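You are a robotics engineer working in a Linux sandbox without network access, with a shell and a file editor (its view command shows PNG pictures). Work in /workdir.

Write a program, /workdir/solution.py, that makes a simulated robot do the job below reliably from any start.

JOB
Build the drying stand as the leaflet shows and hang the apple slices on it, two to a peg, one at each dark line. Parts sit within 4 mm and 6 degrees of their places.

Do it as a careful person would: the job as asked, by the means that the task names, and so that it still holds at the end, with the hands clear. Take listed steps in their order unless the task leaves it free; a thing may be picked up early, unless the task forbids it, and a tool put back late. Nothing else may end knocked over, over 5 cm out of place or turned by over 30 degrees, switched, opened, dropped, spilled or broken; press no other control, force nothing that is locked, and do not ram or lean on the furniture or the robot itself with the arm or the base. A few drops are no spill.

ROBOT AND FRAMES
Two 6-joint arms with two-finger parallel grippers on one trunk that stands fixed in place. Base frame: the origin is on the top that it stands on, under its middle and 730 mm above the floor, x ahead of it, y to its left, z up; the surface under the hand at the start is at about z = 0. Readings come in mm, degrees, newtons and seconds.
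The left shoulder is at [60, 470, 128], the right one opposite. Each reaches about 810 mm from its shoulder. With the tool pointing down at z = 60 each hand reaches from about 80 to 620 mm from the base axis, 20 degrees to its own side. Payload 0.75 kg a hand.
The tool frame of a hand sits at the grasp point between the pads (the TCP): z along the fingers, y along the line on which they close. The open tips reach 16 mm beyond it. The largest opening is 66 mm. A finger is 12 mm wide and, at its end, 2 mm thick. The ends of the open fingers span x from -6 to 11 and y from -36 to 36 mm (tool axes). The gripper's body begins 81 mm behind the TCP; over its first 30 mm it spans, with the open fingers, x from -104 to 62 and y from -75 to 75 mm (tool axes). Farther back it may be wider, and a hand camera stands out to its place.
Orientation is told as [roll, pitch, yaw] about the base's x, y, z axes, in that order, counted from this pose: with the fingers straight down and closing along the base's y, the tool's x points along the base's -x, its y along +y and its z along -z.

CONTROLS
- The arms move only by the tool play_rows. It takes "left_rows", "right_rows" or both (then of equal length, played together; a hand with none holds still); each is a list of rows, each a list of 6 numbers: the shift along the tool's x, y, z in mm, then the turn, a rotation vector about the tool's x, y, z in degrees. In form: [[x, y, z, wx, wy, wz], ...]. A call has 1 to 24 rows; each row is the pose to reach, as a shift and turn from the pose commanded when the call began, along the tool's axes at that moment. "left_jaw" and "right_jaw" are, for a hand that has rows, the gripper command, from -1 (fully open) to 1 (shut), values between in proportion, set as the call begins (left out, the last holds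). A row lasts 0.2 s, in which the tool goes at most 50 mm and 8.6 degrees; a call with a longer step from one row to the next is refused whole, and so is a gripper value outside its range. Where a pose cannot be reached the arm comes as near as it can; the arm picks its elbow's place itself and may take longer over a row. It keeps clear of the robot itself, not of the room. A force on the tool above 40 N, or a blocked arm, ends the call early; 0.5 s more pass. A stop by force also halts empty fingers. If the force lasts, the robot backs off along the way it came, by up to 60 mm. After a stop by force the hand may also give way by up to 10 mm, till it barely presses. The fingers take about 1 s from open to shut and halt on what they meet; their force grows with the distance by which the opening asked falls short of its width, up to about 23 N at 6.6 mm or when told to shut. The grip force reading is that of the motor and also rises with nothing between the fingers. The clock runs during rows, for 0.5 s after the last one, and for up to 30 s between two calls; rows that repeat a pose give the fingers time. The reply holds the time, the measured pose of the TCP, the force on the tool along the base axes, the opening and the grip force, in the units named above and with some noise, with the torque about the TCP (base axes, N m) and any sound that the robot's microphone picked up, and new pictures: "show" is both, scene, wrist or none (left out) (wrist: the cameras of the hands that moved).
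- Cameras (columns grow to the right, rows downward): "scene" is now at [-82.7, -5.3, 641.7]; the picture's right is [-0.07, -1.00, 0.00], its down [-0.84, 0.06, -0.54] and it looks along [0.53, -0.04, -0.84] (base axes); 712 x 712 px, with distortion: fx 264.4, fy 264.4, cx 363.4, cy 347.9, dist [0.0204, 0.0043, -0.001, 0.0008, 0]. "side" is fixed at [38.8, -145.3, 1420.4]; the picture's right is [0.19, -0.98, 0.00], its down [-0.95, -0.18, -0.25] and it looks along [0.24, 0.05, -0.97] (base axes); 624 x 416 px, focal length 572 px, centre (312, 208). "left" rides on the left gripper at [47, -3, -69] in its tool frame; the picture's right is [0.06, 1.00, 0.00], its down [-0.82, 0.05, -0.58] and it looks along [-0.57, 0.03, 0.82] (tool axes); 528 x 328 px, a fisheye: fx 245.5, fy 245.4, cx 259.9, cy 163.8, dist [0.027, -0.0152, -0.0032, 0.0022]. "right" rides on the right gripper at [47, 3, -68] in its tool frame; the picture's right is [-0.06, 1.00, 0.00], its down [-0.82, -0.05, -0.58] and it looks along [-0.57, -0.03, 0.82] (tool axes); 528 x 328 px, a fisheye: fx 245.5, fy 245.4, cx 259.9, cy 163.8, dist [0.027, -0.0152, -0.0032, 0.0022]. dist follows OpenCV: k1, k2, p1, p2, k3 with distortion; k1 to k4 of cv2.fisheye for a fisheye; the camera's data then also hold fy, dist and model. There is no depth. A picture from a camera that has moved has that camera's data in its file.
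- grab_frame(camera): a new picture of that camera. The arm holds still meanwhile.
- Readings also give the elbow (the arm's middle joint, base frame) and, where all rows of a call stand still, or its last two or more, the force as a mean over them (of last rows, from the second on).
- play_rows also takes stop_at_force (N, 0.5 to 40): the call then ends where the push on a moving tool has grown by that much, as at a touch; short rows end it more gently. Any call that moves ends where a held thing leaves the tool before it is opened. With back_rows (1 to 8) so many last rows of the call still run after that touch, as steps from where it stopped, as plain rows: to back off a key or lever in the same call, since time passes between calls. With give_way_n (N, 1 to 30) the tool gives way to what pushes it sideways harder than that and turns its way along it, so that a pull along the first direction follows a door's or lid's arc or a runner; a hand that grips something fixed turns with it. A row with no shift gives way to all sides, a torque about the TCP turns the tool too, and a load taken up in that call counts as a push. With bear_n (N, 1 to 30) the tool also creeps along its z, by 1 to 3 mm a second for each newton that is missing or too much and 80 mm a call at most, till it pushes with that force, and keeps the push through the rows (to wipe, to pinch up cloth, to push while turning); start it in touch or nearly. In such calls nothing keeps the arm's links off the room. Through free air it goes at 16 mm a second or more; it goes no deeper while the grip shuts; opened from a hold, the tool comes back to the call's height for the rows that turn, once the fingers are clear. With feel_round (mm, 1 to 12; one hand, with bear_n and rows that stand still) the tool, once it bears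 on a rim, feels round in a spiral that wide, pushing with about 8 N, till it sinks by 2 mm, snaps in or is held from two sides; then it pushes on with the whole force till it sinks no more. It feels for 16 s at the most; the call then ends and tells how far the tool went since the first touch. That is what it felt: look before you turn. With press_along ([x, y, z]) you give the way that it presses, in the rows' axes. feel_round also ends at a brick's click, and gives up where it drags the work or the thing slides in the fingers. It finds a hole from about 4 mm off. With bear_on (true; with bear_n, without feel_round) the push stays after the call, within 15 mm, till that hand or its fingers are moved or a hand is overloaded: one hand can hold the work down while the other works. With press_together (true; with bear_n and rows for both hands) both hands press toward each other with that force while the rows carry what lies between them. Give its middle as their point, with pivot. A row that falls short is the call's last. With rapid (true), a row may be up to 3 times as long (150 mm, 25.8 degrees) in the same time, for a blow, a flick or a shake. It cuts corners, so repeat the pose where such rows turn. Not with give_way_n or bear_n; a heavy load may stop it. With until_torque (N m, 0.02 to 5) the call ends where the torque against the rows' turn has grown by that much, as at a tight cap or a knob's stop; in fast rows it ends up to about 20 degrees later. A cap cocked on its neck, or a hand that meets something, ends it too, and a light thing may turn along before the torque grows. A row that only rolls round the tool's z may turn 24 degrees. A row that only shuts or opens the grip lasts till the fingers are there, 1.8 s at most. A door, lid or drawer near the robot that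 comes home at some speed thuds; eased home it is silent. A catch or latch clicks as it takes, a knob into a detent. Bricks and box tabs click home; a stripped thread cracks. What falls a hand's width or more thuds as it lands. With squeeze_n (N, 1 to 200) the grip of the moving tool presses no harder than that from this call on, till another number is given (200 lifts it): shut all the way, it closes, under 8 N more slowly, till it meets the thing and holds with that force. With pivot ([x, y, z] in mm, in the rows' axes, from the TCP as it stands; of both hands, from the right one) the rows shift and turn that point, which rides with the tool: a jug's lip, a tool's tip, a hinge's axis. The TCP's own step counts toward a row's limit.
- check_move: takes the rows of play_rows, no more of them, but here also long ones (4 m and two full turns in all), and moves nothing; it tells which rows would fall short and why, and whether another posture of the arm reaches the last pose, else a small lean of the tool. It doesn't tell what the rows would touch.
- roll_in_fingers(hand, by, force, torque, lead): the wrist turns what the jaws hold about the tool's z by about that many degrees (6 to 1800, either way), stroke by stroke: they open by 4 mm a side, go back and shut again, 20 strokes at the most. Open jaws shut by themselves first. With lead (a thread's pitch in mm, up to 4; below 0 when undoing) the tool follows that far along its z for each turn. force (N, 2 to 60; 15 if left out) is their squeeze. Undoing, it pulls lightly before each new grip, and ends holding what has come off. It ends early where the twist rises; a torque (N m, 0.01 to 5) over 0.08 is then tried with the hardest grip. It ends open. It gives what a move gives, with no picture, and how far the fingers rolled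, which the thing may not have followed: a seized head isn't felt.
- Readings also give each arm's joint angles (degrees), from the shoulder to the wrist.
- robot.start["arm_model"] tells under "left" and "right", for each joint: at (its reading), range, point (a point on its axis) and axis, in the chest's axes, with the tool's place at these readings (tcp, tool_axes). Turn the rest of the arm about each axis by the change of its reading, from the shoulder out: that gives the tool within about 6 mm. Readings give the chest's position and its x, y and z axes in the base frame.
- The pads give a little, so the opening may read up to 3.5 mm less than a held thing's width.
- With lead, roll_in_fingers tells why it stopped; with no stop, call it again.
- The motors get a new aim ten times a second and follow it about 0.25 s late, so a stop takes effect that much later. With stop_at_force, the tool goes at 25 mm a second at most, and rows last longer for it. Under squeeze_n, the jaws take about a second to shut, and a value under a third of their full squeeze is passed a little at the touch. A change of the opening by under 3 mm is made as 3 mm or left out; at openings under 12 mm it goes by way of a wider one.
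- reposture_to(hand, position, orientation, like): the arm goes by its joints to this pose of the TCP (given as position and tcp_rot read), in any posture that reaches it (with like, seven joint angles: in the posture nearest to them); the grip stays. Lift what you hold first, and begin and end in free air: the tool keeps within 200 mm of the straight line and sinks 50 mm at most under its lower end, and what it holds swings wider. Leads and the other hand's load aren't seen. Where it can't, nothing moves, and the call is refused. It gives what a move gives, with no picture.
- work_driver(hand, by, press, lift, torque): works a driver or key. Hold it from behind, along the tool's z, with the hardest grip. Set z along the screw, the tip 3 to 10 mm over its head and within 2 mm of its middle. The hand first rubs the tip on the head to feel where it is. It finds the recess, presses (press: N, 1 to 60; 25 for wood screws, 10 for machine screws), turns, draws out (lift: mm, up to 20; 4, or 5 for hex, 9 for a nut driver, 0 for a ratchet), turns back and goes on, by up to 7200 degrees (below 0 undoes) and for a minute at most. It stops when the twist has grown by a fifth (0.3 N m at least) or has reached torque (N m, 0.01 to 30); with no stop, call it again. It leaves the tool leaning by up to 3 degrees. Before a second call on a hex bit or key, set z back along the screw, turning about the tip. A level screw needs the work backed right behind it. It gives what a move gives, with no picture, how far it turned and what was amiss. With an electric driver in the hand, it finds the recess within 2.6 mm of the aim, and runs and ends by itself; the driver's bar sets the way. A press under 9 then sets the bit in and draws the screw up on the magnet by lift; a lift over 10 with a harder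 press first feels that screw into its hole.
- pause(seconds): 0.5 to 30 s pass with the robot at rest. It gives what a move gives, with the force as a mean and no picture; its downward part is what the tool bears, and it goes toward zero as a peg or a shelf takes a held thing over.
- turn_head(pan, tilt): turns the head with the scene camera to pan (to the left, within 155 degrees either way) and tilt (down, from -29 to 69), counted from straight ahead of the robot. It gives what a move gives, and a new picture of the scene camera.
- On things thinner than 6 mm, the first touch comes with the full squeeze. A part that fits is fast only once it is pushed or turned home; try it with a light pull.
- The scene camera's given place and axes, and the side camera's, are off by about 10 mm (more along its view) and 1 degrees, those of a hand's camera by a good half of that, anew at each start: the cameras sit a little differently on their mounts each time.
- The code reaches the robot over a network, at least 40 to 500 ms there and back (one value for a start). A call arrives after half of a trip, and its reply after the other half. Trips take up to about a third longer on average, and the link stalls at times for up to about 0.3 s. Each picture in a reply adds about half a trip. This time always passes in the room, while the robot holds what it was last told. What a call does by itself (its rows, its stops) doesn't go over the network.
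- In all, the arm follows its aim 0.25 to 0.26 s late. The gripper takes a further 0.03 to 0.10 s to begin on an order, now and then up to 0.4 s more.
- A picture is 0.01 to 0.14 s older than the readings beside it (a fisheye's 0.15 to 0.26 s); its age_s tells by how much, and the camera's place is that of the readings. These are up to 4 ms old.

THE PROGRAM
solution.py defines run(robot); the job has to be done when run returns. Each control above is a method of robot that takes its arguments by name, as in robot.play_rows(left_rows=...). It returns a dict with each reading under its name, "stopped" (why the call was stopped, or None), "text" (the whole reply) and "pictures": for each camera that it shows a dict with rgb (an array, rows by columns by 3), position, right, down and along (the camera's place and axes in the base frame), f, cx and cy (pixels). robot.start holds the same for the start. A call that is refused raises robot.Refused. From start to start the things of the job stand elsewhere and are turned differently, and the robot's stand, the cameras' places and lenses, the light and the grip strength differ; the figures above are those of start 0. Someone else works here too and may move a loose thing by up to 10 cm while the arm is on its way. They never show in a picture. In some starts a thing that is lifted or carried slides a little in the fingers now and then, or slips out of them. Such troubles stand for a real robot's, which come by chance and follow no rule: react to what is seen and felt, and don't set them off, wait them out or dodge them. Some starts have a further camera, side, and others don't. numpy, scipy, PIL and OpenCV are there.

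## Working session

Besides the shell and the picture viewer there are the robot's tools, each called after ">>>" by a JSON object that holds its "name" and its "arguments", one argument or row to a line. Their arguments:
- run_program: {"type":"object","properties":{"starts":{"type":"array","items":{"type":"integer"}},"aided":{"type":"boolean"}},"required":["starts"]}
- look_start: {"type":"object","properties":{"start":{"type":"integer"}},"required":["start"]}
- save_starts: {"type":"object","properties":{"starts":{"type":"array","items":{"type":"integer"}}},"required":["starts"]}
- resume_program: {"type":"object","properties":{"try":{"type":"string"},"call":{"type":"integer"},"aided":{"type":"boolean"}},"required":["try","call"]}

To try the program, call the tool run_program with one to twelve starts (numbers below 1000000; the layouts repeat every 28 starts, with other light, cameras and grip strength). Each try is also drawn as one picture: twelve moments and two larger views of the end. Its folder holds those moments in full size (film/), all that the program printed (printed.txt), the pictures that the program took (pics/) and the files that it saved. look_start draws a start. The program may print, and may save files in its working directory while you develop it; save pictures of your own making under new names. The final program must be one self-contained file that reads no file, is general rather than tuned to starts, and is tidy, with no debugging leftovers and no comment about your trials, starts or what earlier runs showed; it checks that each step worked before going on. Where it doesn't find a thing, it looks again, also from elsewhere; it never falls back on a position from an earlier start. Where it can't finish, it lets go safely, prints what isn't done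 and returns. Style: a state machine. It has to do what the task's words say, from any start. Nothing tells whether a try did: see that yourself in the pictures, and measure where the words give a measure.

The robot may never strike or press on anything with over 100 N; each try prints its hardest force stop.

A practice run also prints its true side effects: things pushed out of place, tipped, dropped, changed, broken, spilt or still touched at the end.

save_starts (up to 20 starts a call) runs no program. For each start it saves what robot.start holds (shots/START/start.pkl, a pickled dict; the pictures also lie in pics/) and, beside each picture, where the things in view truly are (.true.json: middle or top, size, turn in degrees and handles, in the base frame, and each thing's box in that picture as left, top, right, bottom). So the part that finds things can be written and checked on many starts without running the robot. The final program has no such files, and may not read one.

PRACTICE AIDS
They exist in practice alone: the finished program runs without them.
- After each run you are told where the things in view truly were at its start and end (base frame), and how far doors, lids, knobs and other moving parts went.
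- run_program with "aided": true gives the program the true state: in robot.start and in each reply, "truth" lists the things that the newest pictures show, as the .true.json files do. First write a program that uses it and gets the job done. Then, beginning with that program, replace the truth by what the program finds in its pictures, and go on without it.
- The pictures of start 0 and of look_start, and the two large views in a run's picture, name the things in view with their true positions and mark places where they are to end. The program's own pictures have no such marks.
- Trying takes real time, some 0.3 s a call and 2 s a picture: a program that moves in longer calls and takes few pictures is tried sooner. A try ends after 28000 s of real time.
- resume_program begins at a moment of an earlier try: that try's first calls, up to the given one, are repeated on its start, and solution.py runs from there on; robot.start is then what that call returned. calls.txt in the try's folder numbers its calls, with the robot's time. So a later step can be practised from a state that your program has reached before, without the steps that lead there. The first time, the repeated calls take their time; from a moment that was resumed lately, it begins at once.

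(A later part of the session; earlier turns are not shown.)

```bash
cd /workdir; sed -n 900,1375p solution.py
```

```text
            if reach == 2:
                found = (abs(residual) < np.maximum(1.2, 0.55 * picture.focal[0] / edges.range)) & (strength > 10)
                counts = np.clip(edges.contrast / 0.35, 0.1, 1) * np.where(found, 1, edges.telling)
                due = np.bincount(edges.body, counts, count)
                share = np.bincount(edges.body, counts * found, count) / np.maximum(due, 1e-6)
                trusted = (share >= least) * trusted
                support = {name: share[i] for i, name in enumerate(names) if due[i] >= 6}
        self.correct(start, change)
        self.cov = self.cov - gain @ (prior - np.linalg.inv(normal + firmness)) @ gain.T
        self.cov = (self.cov + self.cov.T) / 2
        return support

    def choose(self, camera, picture, name, parent, seats, cov):
        """Tries a thing, with all that it bears, on each of these seats and keeps the best fit."""
        start, best = self.state(), (-1, None, {})
        for seat in seats:
            self.restore(start)
            self.put(name, parent, seat, cov)
            support = self.match(camera, picture, self.family(name), 0.3)
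            best = max(best, (sum(support.values()), self.state(), support), key=lambda entry: entry[0])
        self.restore(best[1])
        return best[2]


# ---------------------------------------------------------------- finding things afresh

MORE_TINTS = ((BLUE, (-0.3, 0.36, 0.05)), (PEEL, (0.9, -0.15, -0.05)), (BLACK, (-0.04, 0.12, -0.12)))
FAINT_EDGE = 0.02
LABEL = [(x, y, BOARD_TOP) for x, y in ((-56, -68), (56, -68), (56, -52), (-56, -52))]
LOOKALIKES = {WOOD: (SHADE, FLESH), FLESH: (PEEL, WOOD, WHITE), BLUE: (FLESH, PEEL), BROWN: (WOOD, SHADE)}


def lying(kind, *attitudes):
    """For each attitude, the pose in which a thing rests on the table, with its middle over the origin."""
    corners = [carry(attitude, SHAPES[kind].bounds) for attitude in attitudes]
    return [shift(*-np.r_[ends.mean(0)[:2], ends[:, Z].min()]) @ attitude for ends, attitude in zip(corners, attitudes)]


UPRIGHT, ON_SIDE, ON_END = np.eye(4), turn(X, np.pi / 2), turn(Y, np.pi / 2)
LYING = {"mast": lying("mast", UPRIGHT, ON_SIDE, ON_END), "bar": lying("bar", UPRIGHT, ON_SIDE),
         "slice": lying("slice", ON_SIDE), **{kind: lying(kind, UPRIGHT) for kind in ("peg", "foot", "rest", "rack")}}
FLIPS = {kind: shift(*SHAPES[kind].middle) @ turn(X, np.array(angles)) @ shift(*-SHAPES[kind].middle)
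         for kind, angles in {"mast": (0, np.pi), "peg": (0, np.pi), "bar": (0,), "slice": (0,)}.items()}


def resting(kind):
    """The ways in which a loose part may lie: on the table or on the board; a slice may also stand in the rack."""
    ways = LYING[kind] + [shift(z=BOARD_TOP) @ way for way in LYING[kind]]
    return ways + [shift(z=SLICE_RADIUS + 7)] * (kind == "slice")


class Search:
    """Finds things anywhere in a picture by their colours; what is known already is blanked out."""

    def __init__(self, picture, eye):
        self.picture, self.eye, self.open = picture, eye, picture.hidden == 0
        tints = picture.tints(0.6) + TINTS[TABLE] - self.table_tint()
        colours, samples = zip(*enumerate(TINTS), *MORE_TINTS)
        self.colours = np.array(colours)[np.argmin([((tints - np.float32(s)) ** 2).sum(-1) for s in samples], 0)]
        self.fresh = np.zeros(self.open.shape, np.uint8)

    def pixels(self, points):
        return self.picture.pixels(carry(inverse(self.eye), points))

    def on_level(self, pixels, height):
        rays = self.picture.rays(pixels) @ self.eye[:3, :3].T
        return self.eye[:3, 3] + rays * ((height - self.eye[Z, 3]) / np.minimum(rays[:, Z], -0.05))[:, None]

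    def spots(self):
        """Where the rays of every fourth row and column meet the table's level."""
        rows, columns = np.mgrid[:self.open.shape[0]:4, :self.open.shape[1]:4]
        return self.on_level(np.c_[columns.ravel(), rows.ravel()], 0)[:, :2].reshape(*rows.shape, 2)

    def table_tint(self):
        """The tint that the table has in this picture, judged from the part right before the robot."""
        near = (abs(self.spots() - (300, 0)) < (300, 500)).all(-1) & self.open[::4, ::4]
        tints, usual = self.picture.tints(0.6)[::4, ::4][near], TINTS[TABLE]
        for bound in (0.5, 0.3, 0.15, 0.15):
            alike = np.linalg.norm((tints - usual)[:, :2], axis=1) < bound
            usual = np.median(tints[alike], 0) if alike.any() else usual
        return usual

    def patch(self, colour, least):
        """Where the larger patches of a colour would lie on the table."""
        mask = cv2.morphologyEx(((self.colours == colour) & self.open).astype(np.uint8), cv2.MORPH_OPEN, np.ones((7, 7)))
        _, labels, stats, _ = cv2.connectedComponentsWithStats(mask)
        areas = stats[:, cv2.CC_STAT_AREA] * (np.arange(len(stats)) > 0)
        rows, columns = np.nonzero((areas > max(200, least * areas.max()))[labels])
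        return self.on_level(np.c_[columns, rows], 0)[:, :2].astype(np.float32)

    def table_outline(self):
        """The corners of the table top, as far as the picture shows it."""
        return cv2.boxPoints(cv2.minAreaRect(self.patch(TABLE, 0.05)))

    def leaflet(self):
        """The leaflet's pose, from the long edge of its white face that is nearest to the camera."""
        spots = self.patch(WHITE, 0.3)
        if not len(spots):
            return None
        corners = cv2.approxPolyDP(cv2.convexHull(spots), 8, True)[:, 0]
        a, b = max(zip(corners, np.roll(corners, -1, 0)), key=lambda ends: ends[0][Y] - ends[1][Y])
        half = SHAPES["leaflet"].bounds[1]
        return shift(*b) @ turn(Z, np.arctan2(*(b - a)[::-1])) @ shift(-half[X], half[Y])

    def keep_to(self, outline):
        inside = (inside_outline(outline, self.spots()) > 15).astype(np.uint8)
        self.open &= cv2.resize(inside, self.open.shape[::-1]) > 0

    def covered(self, world, names):
        """Which pixels these things take up, with a margin."""
        mask = np.zeros(self.open.shape, np.uint8)
        for name, pose in zip(names, world.poses(names)):
            for low, high in SHAPES[kind_of(name)].hull:
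                points = self.pixels(carry(pose, list(itertools.product(*np.linspace(low - 3, high + 3, 5).T))))
                cv2.fillConvexPoly(mask, cv2.convexHull(np.clip(points, -3000, 3000).round().astype(np.int32)), 1)
        return cv2.dilate(mask, np.ones((3, 3))) > 0

    def blank(self, world, names):
        self.open &= ~self.covered(world, names)

    def blank_for(self, kind, world, known):
        """Blanks out what could be taken for a thing of this kind. On the board, only new edges can tell of it."""
        colour = SHAPES[kind].colour
        self.keep_to(world.outline)
        self.blank(world, [name for name in known if SHAPES[kind_of(name)].colour in (colour, WHITE, *LOOKALIKES[colour])])
        old = self.picture.hidden | self.covered(world, [name for name in known if name != "foot"])
        edges = Edges(self.picture, [(SHAPES["foot"], inverse(self.eye) @ world.pose("foot"))], 1)
        old[tuple(edges.pixels.round().astype(int).T[::-1])] = 1
        cv2.fillConvexPoly(old, self.pixels(carry(world.pose("foot"), LABEL)).clip(-3000, 3000).astype(np.int32), 1)
        self.fresh = self.covered(world, ["foot"]) & (cv2.dilate(old, np.ones((5, 5))) == 0) & (self.colours != TABLE)

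    def has_colour(self, shape, pose):
        """Whether most of what shows of a thing at this pose has the thing's colour."""
        points = carry(inverse(self.eye) @ pose, shape.filling(150))
        columns, rows = self.picture.pixels(points[self.picture.shows(points)]).round().astype(int).T
        return np.isin(self.colours[rows, columns], (shape.colour, *LOOKALIKES[shape.colour])).sum() > 0.7 * len(rows)

    def rater(self, shape):
        """A function that tells, with some blur, how much the picture speaks for a thing at each of many poses."""
        alike = (self.colours == shape.colour) + np.float32(0.6) * np.isin(self.colours, LOOKALIKES[shape.colour])
        odds = alike * self.open - (self.colours == TABLE) * (self.picture.hidden == 0)
        down, right = np.gradient(self.picture.tints(0.6)[..., 2])
        grain = (right + 1j * down) ** 2 / np.maximum(right ** 2 + down ** 2, FAINT_EDGE ** 2) * self.fresh
        maps = np.pad(np.dstack([odds, grain.real, grain.imag])[1:-1, 1:-1], ((1, 1), (1, 1), (0, 0))).astype(np.float32)
        solid = np.r_[shape.filling(80), RANDOM.choice(shape.points, 80)]
        lengths = np.bincount(shape.piece)[shape.piece]
        rim = RANDOM.choice(np.nonzero(lengths > 0.4 * lengths.max())[0], 80)

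        def rate(poses, blur):
            blurred, views = cv2.GaussianBlur(maps, (0, 0), blur), inverse(self.eye) @ poses
            score = sample(blurred, self.picture.pixels(carry(views, solid)))[..., 0].mean(1)
            if self.fresh.any():
                points, along = carry(views, shape.points[rim]), shape.along[rim] @ np.swapaxes(views[:, :3, :3], 1, 2)
                points += shape.radius[rim, None] * unit(np.cross(along, points))
                pixels = self.picture.pixels(points)
                tangent = unit(self.picture.pixels(points + 0.1 * along) - pixels) @ (1, -1j)
                score -= (sample(blurred, pixels) @ (0, 1, 1j) * tangent ** 2).real.mean(1)
            return score

        return rate


def find(searches, kind, ways, count=1, loose=0, near=None):
    """For each way to lie, the best poses of a thing that is shifted and turned; if loose, also raised and tilted.

    The search starts from the thing's colour in the first picture, and from all round a point that it may be near.
    """
    shape, first, found = SHAPES[kind], searches[0], []
    raters, centre = [search.rater(shape) for search in searches], shift(*-shape.middle)
    freedom = np.array([1, 1, loose, loose, loose, 1]) / np.repeat([1, shape.size], 3)
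    spots = np.argwhere((first.colours == shape.colour) & first.open)[:, ::-1]
    for way in ways if len(spots) or near is not None else ():
        tries = turn(Z, RANDOM.uniform(-np.pi, np.pi, 5000)) @ way
        shown = carry(tries, RANDOM.choice(shape.points, (len(tries), 1)))[:, 0]
        seeds = [first.on_level(RANDOM.choice(spots, len(tries)), shown[:, Z])] if len(spots) else []
        seeds += [] if near is None else [RANDOM.normal(near, 70, shown.shape)]
        tries = np.concatenate([shift(*(seed - shown)[:, :2].T) @ tries for seed in seeds]) @ inverse(centre)
        for scale in (25, 15, 10, 6, 4, 3, 2, 1):
            scores = sum(rate(tries @ centre, 0.6 + 0.1 * scale) for rate in raters)
            chosen = distinct(tries[:, :3, 3], scores, 15 + scale if scale > 1 else 0.7 * shape.size, 25)
            best, tries = tries[chosen], np.repeat(tries[chosen], 30, 0)
            steps = twist(RANDOM.normal(0, scale * freedom, (len(tries), 6)))
            tries = np.r_[best, frame(steps[:, :3, :3] @ tries[:, :3, :3], steps[:, :3, 3] + tries[:, :3, 3])]
        found += list(zip(scores[chosen], best @ centre))[:count]
    return [pose for _, pose in sorted(found, key=lambda entry: -entry[0])]


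def distinct(places, scores, apart, count):
    """The numbers of the best scores whose places lie apart from each other."""
    chosen, scores = [], scores.copy()
    while len(chosen) < count and scores.max() > -np.inf:
        chosen.append(scores.argmax())
        scores[np.linalg.norm(places - places[chosen[-1]], axis=1) < apart] = -np.inf
    return chosen


def inside_outline(outline, points):
    """How far points lie inside each side of a convex outline, at the least."""
    sides = unit(np.roll(outline, 1, 0) - outline) @ np.array([[0, 1.0], [-1, 0]])
    sides *= np.sign(((outline.mean(0) - outline) * sides).sum(1))[:, None]
    return ((points[..., None, :2] - outline) * sides).sum(-1).min(-1)


# ---------------------------------------------------------------- planning moves

ROOMY = 40
TRAVEL_MARGIN = 22
JOINT_LEVERS = np.array([500, 500, 400, 150, 200, 100])
BODY_BALLS = np.array([(x, y, -88, 22) for x in (-15, 15) for y in (-60, -30, 0, 30, 60)]
                      + [(-5, 0, -120, 38), (0, 0, -160, 46), (0, 0, -200, 48), (-90, 0, -118, 34),
                         (-50, 0, -125, 25), (52, 0, -78, 19), (42, 0, -100, 24)], float)
LINK_BALLS = {1: np.array([(0, 0, z, 50) for z in (215, 290)], float),
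              2: np.array([(x, 0, 0, 50) for x in (0, 60, 120, 180, 240)], float)}


def gripper_balls(opening):
    """Balls (x, y, z, radius) that fill the gripper."""
    balls = [(22, 17, -52, 12)]
    for depth in (1.5, 7, 15, 26, 41, 59, 76):
        (x0, x1), y = finger_section(depth)
        radius = np.ptp(y) / 2
        balls += [(x, np.mean(y), 16 - depth, radius) for x in np.linspace(x0 + radius, x1 - radius, 3)]
    balls = np.array(balls) + (0, opening / 2, 0, 0)
    return np.r_[balls, balls * (1, -1, 1, 1), BODY_BALLS]


def load_balls(shape, seat):
    """Balls that cover a held thing."""
    size = np.ptp(shape.bounds, axis=0)
    counts = np.ceil(size / max(size.min(), 12) - 0.3).astype(int)
    cells = (np.array(list(np.ndindex(*counts))) + 0.5) * size / counts + shape.bounds[0]
    return np.c_[carry(seat, cells), np.full(len(cells), 0.7 * (size / counts).max())]


class Space:
    """The free room of one arm, with its fingers opened so far and with what it holds."""

    def __init__(self, world, hand, opening, ignore=(), other_arm=True):
        self.hand, self.wall = hand, world.table.bounds[1, X]
        held = world.children(hand)
        self.balls = np.concatenate([gripper_balls(opening)] + [
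            load_balls(SHAPES[kind_of(name)], world.seat[name]) for name in held if name not in ignore])
        names = [name for name in world.things() if name not in held and name not in ignore]
        self.bodies = [(SHAPES[kind_of(name)], pose) for name, pose in zip(names, world.poses(names))]
        self.bodies += [(TRUNK_SHAPE, np.eye(4))] + (world.arm_bodies(OTHER[hand]) if other_arm else [])

    def clearance(self, joints):
        """For each posture: the least distance to anything, ROOMY at the most."""
        frames = links(self.hand, joints)
        parts = [(frames[-1], self.balls)] + [(frames[link], balls) for link, balls in LINK_BALLS.items()]
        centres = np.concatenate([carry(pose, balls[:, :3]) for pose, balls in parts], -2)
        radii = np.concatenate([balls[:, 3] for _, balls in parts]) + 0 * centres[..., Z]
        free = np.minimum(np.minimum(centres[..., Z], self.wall - centres[..., X]) - radii, ROOMY)
        for shape, pose in self.bodies:
            local = carry(inverse(pose), centres)
            near = np.maximum(shape.bounds[0] - local, local - shape.bounds[1]).max(-1) < radii + free
            free[near] = np.minimum(free[near], shape.distance(local[near]) - radii[near])
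        return free.min(-1)

    def route(self, start, goal):
        """Postures from start to goal with free straight ways between them; None if there are none."""
        ends = np.array([start, goal])
        slack = np.minimum(self.clearance(ends), TRAVEL_MARGIN) - 2
        tools = forward(self.hand, ends)
        raised = solve(self.hand, np.concatenate([shift(z=np.array([40, 90, 160])) @ tools[:, None],
                                                  tools[:, None] @ shift(z=np.array([-40, -90]))], 1)).reshape(-1, 6)
        for count, widening in ((0, 0.15), (60, 0.15), (200, 0.1), (200, 0.05), (300, 0.02)):
            blend = start + RANDOM.uniform(0, 1, (count, 1)) * (goal - start)
            nodes = np.r_[raised, blend + RANDOM.normal((0, -15, 0, 0, 0, 0), (20, 20, 20, 15, 20, 30), (count, 6)) * DEG]
            if count:
                nodes = np.r_[nodes, self.way_out(start), self.way_out(goal)]
            nodes = np.r_[ends, nodes[(leeway(nodes) > 0) & self.roomy(nodes, ends, slack, widening)]]
            tightness = (ROOMY - self.clearance(nodes)) / 8 * (count > 0)
            apart = np.linalg.norm((nodes[:, None] - nodes) * JOINT_LEVERS, axis=-1)
            costs, proved = 30 + apart * (1 + tightness[:, None] + tightness), set()
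            for _ in range(150):
                lengths, before = dijkstra(costs, indices=0, return_predecessors=True)
                if np.isinf(lengths[1]):
                    break
                chain = [1]
                while chain[0]:
                    chain.insert(0, before[chain[0]])
                for a, b in set(zip(chain, chain[1:])) - proved:
                    steps = int(apart[a, b] / 12) + 2
                    if not self.roomy(np.linspace(nodes[a], nodes[b], steps), ends, slack, widening).all():
                        costs[a, b] = np.inf
                        break
                    proved.add((a, b))
                else:
                    return nodes[chain]
        return None

    def way_out(self, joints):
        """Postures that lead out of a tight spot, step by step toward more room."""
        way = [joints]
        for _ in range(8):
            tries = way[-1] + 25 * unit(RANDOM.normal(size=(60, 6))) / JOINT_LEVERS
            from_end = np.linalg.norm((tries - joints) * JOINT_LEVERS, axis=1)
            way.append(tries[np.argmax(self.clearance(tries) + 0.1 * from_end + 10 * np.minimum(leeway(tries), 0))])
        return way[1:]

    def roomy(self, postures, ends, slack, widening):
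        """Which postures keep the margin; it may be smaller only near the ends of the whole route."""
        from_ends = np.linalg.norm((postures[:, None] - ends) * JOINT_LEVERS, axis=-1)
        return self.clearance(postures) >= np.minimum((slack + widening * from_ends).min(1), TRAVEL_MARGIN)


# ---------------------------------------------------------------- moving and looking

FRICTION = np.array([0.3, 0.5, 0.38, 0.16, 0.12, 0.3]) * DEG
STILL = 0.12 / JOINT_LEVERS
OPEN, MOST_ROWS = 66, 24
CAMERA_MOUNT = spread((3.6, 3.6, 6.5), 0.4)
HEAD_MOUNT = spread((7, 7, 12), 0.8)


class Trouble(Exception):
    """A step did not go as planned."""


def read_tool(reply, hand):
    rotation = Rotation.from_euler("xyz", reply[hand + "_tcp_rot"], degrees=True).as_matrix()
    return frame(rotation, reply[hand + "_position"]) @ TOOL_DOWN


class Drive:
    """Learns how far each soft joint stays off its command: by a bias, and by friction against its way."""

    def __init__(self, hand):
        self.hand, self.command, self.aim, self.way = hand, None, None, np.zeros(6)
        self.play = np.c_[np.zeros(6), FRICTION]
        self.cov = np.tile(np.diag([0.3, 0.08]) ** 2 * DEG ** 2, (6, 1, 1))

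    def command_for(self, joints, way):
        return joints - sag(self.hand, joints) - self.play[:, 0] + way * self.play[:, 1]

    def learn(self, before, after, moving):
        travel = abs(after - before) + 0.3 * np.linalg.norm(after - before)
        self.cov += np.diag([1, 0.03]) * (0.025 * DEG + 0.3 * DEG * np.sqrt(np.minimum(travel, 0.5)))[:, None, None] ** 2
        rows = np.c_[np.ones(6), -self.way]
        surprise = self.command_for(after, self.way) - self.command
        lever = np.einsum("jab,jb->ja", self.cov, rows)
        gain = moving[:, None] * lever / ((lever * rows).sum(1) + (0.08 * DEG) ** 2)[:, None]
        self.play += gain * surprise[:, None]
        self.play[:, 1] = np.clip(self.play[:, 1], 0.2 * FRICTION, 3 * FRICTION)
        self.cov -= gain[:, :, None] * lever[:, None]


class Body:
    """The robot's arms, grippers and cameras, in terms of where the tools truly are."""

    def __init__(self, robot, world):
        self.robot, self.world = robot, world
        self.drives = {hand: Drive(hand) for hand in HANDS}
        self.read(robot.start)

    def read(self, reply):
        self.reply = reply
        for hand in HANDS:
            self.world.read_joints(hand, solve(hand, read_tool(reply, hand)))
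            self.world.opening[hand] = reply[hand + "_grip_width"]

    def anchor(self, hand, joints):
        """Commands a posture outright, so that the command is known again."""
        drive = self.drives[hand]
        command = drive.command_for(joints, 0)
        tool = forward(hand, command)
        angles = Rotation.from_matrix((tool @ TOOL_DOWN)[:3, :3]).as_euler("xyz", degrees=True)
        self.read(self.robot.reposture_to(hand=hand, position=tool[:3, 3].tolist(), orientation=angles.tolist(),
                                          like=np.insert(command * MIRROR[hand] / DEG, 2, 0).tolist()))
        drive.command, drive.aim, drive.way = command, joints, np.zeros(6)

    def play(self, hand, commands, **options):
        """Sends commands for the joints as rows for the tool."""
        drive = self.drives[hand]
        for first in range(0, len(commands), MOST_ROWS):
            part = np.array(commands[first:first + MOST_ROWS])
            steps = inverse(forward(hand, drive.command)) @ forward(hand, part)
            rows = [(untwist(step) / np.repeat([1, DEG], 3)).tolist() for step in steps]
            self.read(self.robot.play_rows(**{hand + "_rows": rows}, **options))
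            drive.command = part[-1]
            if self.reply["stopped"] or "out of reach" in self.reply["text"]:
                drive.command = None
                raise Trouble(f"the {hand} arm was stopped: {self.reply['stopped'] or 'out of reach'}")

    def follow(self, hand, postures, speed, free=True):
        """Moves through postures, as the joints should read them, by at most speed mm in a row.

        A free move starts from where the arm is and teaches its drive; one in contact goes on from the last aim.
        """
        drive = self.drives[hand]
        if drive.command is None:
            self.anchor(hand, self.world.joints[hand])
        before = self.world.joints[hand]
        commands, moving = [drive.command], np.zeros(6, bool)
        for last, joints in zip([before if free else drive.aim, *postures], postures):
            if leeway(joints) < min(-2.5, leeway(last) - 0.5):
                raise Trouble(f"the {hand} arm can't reach there")
            moving |= abs(joints - last) > STILL
            drive.way = np.where(abs(joints - last) > STILL, np.sign(joints - last), drive.way * moving)
            commands.append(drive.command_for(joints, drive.way))
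        drive.aim = postures[-1]
        self.play(hand, paced(hand, np.array(commands), speed) + [commands[-1]] * 2)
        if free:
            drive.learn(before, self.world.joints[hand], moving)

    def slide(self, hand, tool, speed=12, free=True):
        """Moves the tool straight to a pose."""
        start = self.world.true_tool(hand, self.world.joints[hand] if free else self.drives[hand].aim)
        self.follow(hand, [self.world.joints_for(hand, pose) for pose in between(start, tool)], speed, free)

    def settle(self, hand, tool, spot=np.eye(4), within=(0.7, 0.7, 1.2)):
        """Slides to a pose and corrects what the soft joints leave, till a spot of the tool is within so many mm."""
        for attempt in range(10):
            miss = untwist(inverse(tool @ spot) @ self.world.pose(hand) @ spot)
            if max(np.linalg.norm(miss[:3] / within), np.linalg.norm(miss[3:]) / (0.6 * DEG)) < 1 + attempt / 10:
                break
            self.slide(hand, tool)

    def creep(self, hand, tool, spot, within):
        """Goes on toward a pose with no joint turning back, so that none jumps about within its play.

        The errors of a spot of the tool are weighed against each other by the twist that is within bounds.
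        """
        drive, joints = self.drives[hand], self.world.joints[hand]
        miss = untwist(inverse(self.world.pose(hand) @ spot) @ tool @ spot)
        motion = adjoint(inverse(spot)) @ jacobian(hand, joints) * drive.way
        step = drive.way * nnls(motion / within[:, None], miss / within)[0]
        drive.play[:, 0] += drive.command_for(joints, drive.way) - drive.command
        drive.aim, command = joints + step, drive.command + step
        self.play(hand, paced(hand, np.array([drive.command, command]), 3) + [command] * 2)

    def travel(self, hand, tool):
        """Moves the tool to a pose on a way that keeps clear of everything."""
        world = self.world
        route = Space(world, hand, world.opening[hand]).route(solve(hand, world.pose(hand)), solve(hand, tool))
        if route is None:
            raise Trouble(f"the {hand} arm finds no free way")
        way = np.concatenate([np.linspace(a, b, int(abs(b - a).max() / 0.15) + 2)[1:] for a, b in zip(route, route[1:])])
        postures = [world.joints_for(hand, pose) for pose in forward(hand, way)]
        self.follow(hand, postures, 28 if world.children(hand) else 40)

    def relax(self, hand):
        """Takes the pull off the joints, so that the arm stays where it is."""
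        self.drives[hand].aim = self.world.joints[hand]
        self.follow(hand, [self.world.joints[hand]], 12, False)

    def grip(self, hand, opening, squeeze=200):
        jaw = {hand + "_jaw": max(1 - 2 * opening / OPEN, -1)}
        self.play(hand, [self.drives[hand].command] * 5, squeeze_n=squeeze, **jaw)

    def picture(self, camera):
        """A picture from the head, or from a hand that stands still."""
        if camera == "scene":
            picture = Picture(self.robot.grab_frame(camera=camera)["pictures"][camera])
            self.world.head = picture.pose
            return picture
        hand = self.world.parent[camera]
        self.play(hand, [self.drives[hand].command], show="wrist")
        picture = Picture(self.reply["pictures"][hand])
        picture.hide_fingers(inverse(self.world.seat[camera]), self.world.opening[hand])
        return picture


def paced(hand, commands, speed):
    """Rows along a path of commands that start and end gently."""
    tools = forward(hand, commands)
    steps = [max(distance, 6.5 * angle, 1e-6) for distance, angle in map(gap, tools, tools[1:])]
    along = np.r_[0, np.cumsum(np.maximum(steps, abs(np.diff(commands, axis=0)).max(1) * 200))]
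    count = int(np.ceil(along[-1] / speed)) + 2 * (along[-1] > 2 * speed)
    strides = np.minimum(np.minimum(np.arange(1, count + 1), np.arange(count, 0, -1)) / 3, 1)
    marks = np.cumsum(strides) / strides.sum() * along[-1]
    return list(np.stack([np.interp(marks, along, column) for column in commands.T], 1))


# ---------------------------------------------------------------- places, grips and the choice between them
```

```bash
cd /workdir; sed -n 1375,1625p solution.py
```

```text
# ---------------------------------------------------------------- places, grips and the choice between them

HANG = CORE_RADIUS - PEG_RADIUS
UP, FRONT = np.array([0, 0, 1.0]), np.array([0, -1.0, 0])
HALF_TURNS = turn(Z, np.array([0, np.pi]))
ROLLS = turn(Y, np.arange(0, 360, 15) * DEG)
SYMMETRIES = {"foot": HALF_TURNS[:1], "mast": HALF_TURNS, "bar": np.r_[HALF_TURNS, HALF_TURNS @ turn(X, np.pi)],
              "peg": ROLLS, "slice": np.r_[ROLLS, ROLLS @ HALF_TURNS[1]]}

# A part goes to its seat on the place named "on"; it meets that part "depth" before, coming from the side "out".
# It first stops "aside" of that line where it would hide its place from the hand's camera.
Place = collections.namedtuple("Place", "kind on seat out depth aside", defaults=[np.zeros(3)])
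PLACES = {"socket": Place("mast", "ground", shift(0, SOCKET_Y, BOARD_TOP), UP, SOCKET_TOP - BOARD_TOP),
          "fork": Place("bar", "socket", shift(z=FORK_FLOOR + 15), UP, MAST_HEIGHT - FORK_FLOOR, 30 * FRONT)}
for hole, hole_x in enumerate(HOLES, 1):
    PLACES[f"hole {hole}"] = Place("peg", "fork", shift(hole_x, -12), FRONT, TENON)
    for row, line in zip(("inner", "outer"), DARK_LINES):
        PLACES[f"{row} line of peg {hole}"] = Place("slice", f"hole {hole}", shift(0, -line, -HANG), FRONT,
                                                    PEG_LENGTH - line + SLICE_HALF)
SLANTS = collections.defaultdict(lambda: (0,), slice=(0, -20, 20))
# How far before its place a part first stops, by its slant; it slants only where room is short.
STAND_OFF = {0: 20, -20: 14, 20: 14}


def working_order(foot):
    """The places in the leaflet's order: far pegs first, and slices in turns that keep the bar in balance."""
    first, last = np.linalg.norm(carry(foot, [(HOLES[0], 0, 0), (HOLES[-1], 0, 0)]) - SHOULDER["right"], axis=1)
    holes = (1, 2, 3, 4) if first > last else (4, 3, 2, 1)
    return (["socket", "fork"] + [f"hole {hole}" for hole in holes]
            + [f"{row} line of peg {holes[i]}" for row in ("inner", "outer") for i in (2, 0, 3, 1)])


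def way_in(place, copy, slant, out):
    """A part's pose on its base while it is so far out. A slice is held clear of its peg, and may start slanted."""
    offset = place.out * out + place.aside * (out >= place.depth + STAND_OFF[0]) + UP * HANG * (place.kind == "slice")
    return shift(*offset) @ place.seat @ copy @ turn(X, slant * DEG * np.clip(out / place.depth, 0, 1))


# The tool's pose on a part, the part's width there, the opening to come with, and whether it leaves the joint free.
# Grips that differ only in how deep the part sits between the fingers are of one sort.
Grip = collections.namedtuple("Grip", "pose width opening cost fits sort")


def make_grip(point, side, lean, short, width, opening, cost, fits=True, way=UPRIGHT):
    """From above a part that lies this way, turned by side and leant about the closing line; short of the point."""
    pose = shift(*point) @ inverse(way) @ turn(Z, side * DEG) @ TOOL_DOWN @ turn(Y, lean * DEG) @ shift(z=-short)
    return Grip(pose, width, opening, cost, fits, (point, side, lean))


# The cost of a grip at a part's very end, which serves only for a stray that lies in a tight spot.
AWKWARD = 30
GRIPS = {
    "mast": [make_grip((0, 0, 124), 0, lean, 8, 36, 62, cost)
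             for lean, cost in ((-30, 7), (-15, 0.5), (0, 0), (10, 1), (75, 3), (90, 3))]
    + [make_grip((0, 0, height), side, lean, 8, width, 62, 3, lean > 70)
       for height in (70, 95) for side, width in ((0, 36), (90, 24)) for lean in (-90, -60, 45, 60, 75, 90)]
    + [make_grip((0, 0, 18), side, lean, 8, width, width + 18, AWKWARD, False)
       for side, width in ((0, 36), (90, 24)) for lean in (-120, -90, -60, 120)],
    "bar": [make_grip((x, 0, 2), 0, lean, 8, 24, 52, abs(lean) / 30 + (x < 0) * 2)
            for x in (30, -30) for lean in (-45, -30, -15, 0, 15, 30, 45)]
    + [make_grip((x, 0, 0), 0, lean, 8, 30, 56, 5, False, ON_SIDE) for x in (35, -35) for lean in (-30, 0, 30)],
    "peg": [make_grip((0, y, 0), side, lean, short, 11, 28, abs(lean - 40) / 25 + short / 4, y > -50)
            for y in (-21, -34, -74) for side in (-90, 90)
            for lean in (-35, -20, 0, 15, 30, 38, 45, 60) for short in (6, 12)]
    + [make_grip((0, y, 0), side, lean, 12 + abs(lean) / 15, 11, 22, AWKWARD, False)
       for y in (-6, -101) for side in (-90, 90) for lean in (-22, 0, 22, 45)],
    "slice": [make_grip((0, 0, 21), 0, lean, short, 8, 24, cost)
              for lean, short, cost in ((-30, 9, 2), (0, 9, 0), (30, 9, 2), (0, 13, 4))]
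    + [make_grip((0, 0, 21.2), 0, lean, 14, 20, 30, 5, False, ON_SIDE) for lean in (-20, -10, 0, 10, 20)]}

Plan = collections.namedtuple("Plan", "cost hand grip copy slant", defaults=[None, 0])
PASSING, MISSING, PERSISTING = 8, 3, 10
LIFT = 45


def rate(space, tools, needs):
    """The cost of each row of tool poses, whose columns need these clearances; infinite where it can't be done."""
    joints = solve(space.hand, tools)
    room = leeway(joints).min(1)
    tightness = (np.maximum(25 - room, 0) / 8) ** 2 + np.maximum(9 - room, 0)
    costs = np.where(room > 0, tightness + tools[:, 0, Z, Z] + 1, np.inf)
    for column, need in enumerate(needs):
        alive = np.isfinite(costs)
        spare = space.clearance(joints[alive, column]) - need
        costs[alive] += np.where(spare > 0, (np.maximum(4 - spare, 0) / 3) ** 2, np.inf)
    return costs


def rate_grips(world, hand, name, grips, poses):
    """The costs, by grip and row of poses, of holding a part at each pose of a row.

    The hand backs off from the first pose; the last one need only be within reach.
    """
    costs = np.full((len(grips), len(poses)), np.inf)
    for opening in {grip.opening for grip in grips}:
        chosen = [i for i, grip in enumerate(grips) if grip.opening == opening]
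        tools = (poses @ np.array([grips[i].pose for i in chosen])[:, None, None]).reshape(-1, *poses.shape[1:])
        tools = np.concatenate([tools[:, :1] @ shift(z=np.array([-25, -60])), tools], 1)
        space = Space(world, hand, opening, world.family(name), other_arm=False)
        costs[chosen] = rate(space, tools, (1, 3) + (0.5,) * (poses.shape[1] - 1)).reshape(len(chosen), -1)
    return costs


def rate_takes(world, hand, name, grips):
    """The costs, by grip and symmetric copy, of lifting a part from where it is."""
    lifts = shift(z=np.array([0, LIFT, -3]))
    return rate_grips(world, hand, name, grips, lifts @ (world.pose(name) @ SYMMETRIES[kind_of(name)])[:, None])


def blindness(camera, grip):
    """The cost of a grip on a peg for how little a camera that sits so on the tool sees of the hole."""
    shoulder, beyond = carry(inverse(grip.pose), [(0, 0, 0), (0, TENON + 14, 0)])[:, X]
    cut_off = beyond - camera[X, 3] - 3
    return 7 if beyond < shoulder else max(cut_off, 0) / 2 + 2 * max(cut_off - 14, 0)


def handicap(misses, hand, grips):
    """The costs of grips for each time that this hand has missed a place, and for doing so often with their sort."""
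    return MISSING * misses[hand] + PERSISTING * np.array([max(misses[hand, grip.sort] - 2, 0) for grip in grips])


def rate_places(world, hand, name, grips, place, base, outs=None):
    """The costs, by grip, slant and symmetric copy, of bringing a part home; a hand on its side sees and aims badly."""
    tools = base @ place.seat @ SYMMETRIES[place.kind] @ np.array([grip.pose for grip in grips])[:, None]
    own = 8 * tools[..., Z, Y] ** 4 + [[0 if grip.fits else np.inf] for grip in grips]
    if place.kind == "peg":
        own += [[blindness(world.seat[hand + " camera"], grip)] for grip in grips]
    costs = []
    for slant in SLANTS[place.kind]:
        poses = [base @ way_in(place, SYMMETRIES[place.kind], slant, out)
                 for out in (*(outs or (0, place.depth, place.depth + STAND_OFF[slant])), -8)]
        costs.append(rate_grips(world, hand, name, grips, np.stack(poses, 1)) + abs(slant) / 8)
    return np.stack(costs, 1) + own[:, None]


def crowding(kind, giver):
    """The costs, by a taker's grip and its symmetric copy, of its nearness to a giver that holds the part so."""
    distances = []
    for grip in GRIPS[kind]:
        balls = gripper_balls(grip.opening)
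        tools = inverse(giver.pose) @ SYMMETRIES[kind] @ grip.pose
        distances.append((gripper_shape(giver.opening).distance(carry(tools, balls[:, :3])) - balls[:, 3]).min(-1))
    distances = np.array(distances)
    return np.where(distances > 10, (np.maximum(35 - distances, 0) / 10) ** 2, np.inf)


@functools.lru_cache(None)
def pair_costs(kind):
    return np.array([crowding(kind, grip).min(1) for grip in GRIPS[kind]])


def rate_onward(world, name, place, base, misses, passes):
    """The costs, by hand and grip, of getting a part home with so many hand-overs at the most."""
    grips = GRIPS[place.kind]
    own = np.array([grip.cost for grip in grips])
    costs = {hand: rate_places(world, hand, name, grips, place, base).min((1, 2)) + own + handicap(misses, hand, grips)
             for hand in HANDS}
    for _ in range(passes):
        costs = {hand: np.minimum(costs[hand], PASSING + own / 2 + (costs[OTHER[hand]] + pair_costs(place.kind)).min(1))
                 for hand in HANDS}
    return costs


def plan_picking(world, name, place, base, misses):
    """The best way to pick a part for a place, where it goes with that hand or by way of the other."""
    grips, plans = GRIPS[place.kind], []
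    for hand, onward in rate_onward(world, name, place, base, misses, 2).items():
        costs = rate_takes(world, hand, name, grips) + onward[:, None]
        best, copy = np.unravel_index(costs.argmin(), costs.shape)
        plans.append(Plan(costs.min(), hand, grips[best], SYMMETRIES[place.kind][copy]))
    return min(plans, key=lambda plan: plan.cost)


def plan_putting(world, hand, name, grip, place, base, misses):
    """The best way on for a part that a hand holds: with that hand, or with another grip of the other."""
    own = rate_places(world, hand, name, [grip], place, base)[0] + handicap(misses, hand, [grip])
    passing = PASSING + rate_onward(world, name, place, base, misses, 1)[OTHER[hand]] + crowding(place.kind, grip).min(1)
    slant, copy = np.unravel_index(own.argmin(), own.shape)
    return min(Plan(own.min(), hand, grip, SYMMETRIES[place.kind][copy], SLANTS[place.kind][slant]),
               Plan(passing.min(), OTHER[hand], GRIPS[place.kind][passing.argmin()]), key=lambda plan: plan.cost)


def plan_retaking(world, name, place, base):
    """The best way to take hold of a part that sits near its seat."""
    grips, plans = GRIPS[place.kind], []
    poses = shift(z=np.array([0, -3])) @ (world.pose(name) @ SYMMETRIES[place.kind])[:, None]
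    for hand in HANDS:
        costs = (rate_grips(world, hand, name, grips, poses) + [[grip.cost] for grip in grips]
                 + rate_places(world, hand, name, grips, place, base, [0])[:, 0])
        best, copy = np.unravel_index(costs.argmin(), costs.shape)
        plans.append(Plan(costs.min(), hand, grips[best], SYMMETRIES[place.kind][copy]))
    return min(plans, key=lambda plan: plan.cost)


def plan_laying(world, hand, name, grip, homes):
    """A pose to leave a held part at: one of these, or else on a free spot of the table."""
    kind = kind_of(name)
    spots = np.array(list(itertools.product(range(180, 560, 60), range(-480, 500, 80), (10,))), float)
    others = [other for other in world.things() if other != name]
    apart = [SHAPES[kind_of(other)].distance(carry(inverse(world.pose(other)), spots)) for other in others]
    room = np.min([inside_outline(world.outline, spots), *apart], 0)
    spots = spots[np.argsort(abs(np.linalg.norm(spots - SHOULDER[hand], axis=1) - 400) / 4 - np.minimum(room, 150))[:5]]
    ways = lying(kind, UPRIGHT) if kind == "slice" else LYING[kind]
    laid = [shift(*spot[:2]) @ turn(Z, yaw * DEG) @ way for spot in spots for yaw in range(0, 360, 45) for way in ways]
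    for choices in filter(len, (homes, *(shift(z=drop) @ laid for drop in (0, 7, 15, 25, 40)))):
        poses = (np.array(choices)[:, None] @ SYMMETRIES[kind]).reshape(-1, 4, 4)
        costs = rate_grips(world, hand, name, [grip], shift(z=np.array([0, LIFT, -3])) @ poses[:, None])[0]
        if np.isfinite(costs.min()):
            return poses[costs.argmin()]
    return None


ATTITUDES = np.array([turn(Z, way * DEG) @ turn(Y, tilt * DEG) @ turn(Z, (roll - way) * DEG) @ TOOL_DOWN
                      for tilt in (0, 20, 40, 60) for way in range(0, 360, 30 if tilt else 360)
                      for roll in range(0, 360, 30)])
SIGHT = np.array([-np.sin(20 * DEG), 0, np.cos(20 * DEG)])


def plan_view(world, hand, point, distance, side):
    """A tool pose whose camera sees a point from that far, and as nearly as may be from that side."""
    sights = ATTITUDES[:, :3, :3] @ SIGHT
    tools = frame(position=point - distance * sights) @ ATTITUDES @ shift(*-world.seat[hand + " camera"][:3, 3])
    space = Space(world, hand, world.opening[hand])
    costs = (rate(space, tools[:, None], (TRAVEL_MARGIN + 8,)) + 20 * (1 + sights @ unit(np.array(side, float)))
             + np.linalg.norm((solve(hand, tools) - world.joints[hand]) * JOINT_LEVERS, axis=1) / 300)
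    for best in np.argsort(costs)[:40]:
        eye = shift(*(distance * sights[best] - point))
        depth, _ = cast([(shape, eye @ pose) for shape, pose in space.bodies], sights[best][None])
        if np.isfinite(costs[best]) and depth[0] > distance - 50:
            return tools[best]
    return None


def plan_meeting(world, giver, name, held, grip):
    """Where two hands best meet with a part: the giver's tool pose and the taker's symmetric copy of its grip."""
    taker, kind = OTHER[giver], kind_of(name)
    holds = world.seat[name] @ SYMMETRIES[kind] @ grip.pose
    crowded = crowding(kind, held)[[other is grip for other in GRIPS[kind]]][0]
    spots = shift(*np.array(list(itertools.product((260, 340), (-60, 60), (250, 310)))).T)
    gives = (spots[:, None] @ ATTITUDES).reshape(-1, 4, 4)
    costs = rate(Space(world, giver, world.opening[giver], other_arm=False), gives[:, None], (30,))
    chosen = np.argsort(costs)[:300]
    gives, costs = gives[chosen], costs[chosen, None] + crowded
    takes = (gives[:, None] @ holds)[np.isfinite(costs)]
    costs[np.isfinite(costs)] += rate(Space(world, taker, grip.opening, [name], other_arm=False),
                                      np.stack([takes, takes @ shift(z=-60)], 1), (25, 25))
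    best, copy = np.unravel_index(costs.argmin(), costs.shape)
    return (gives[best], SYMMETRIES[kind][copy]) if np.isfinite(costs[best, copy]) else None


# ---------------------------------------------------------------- the job
```

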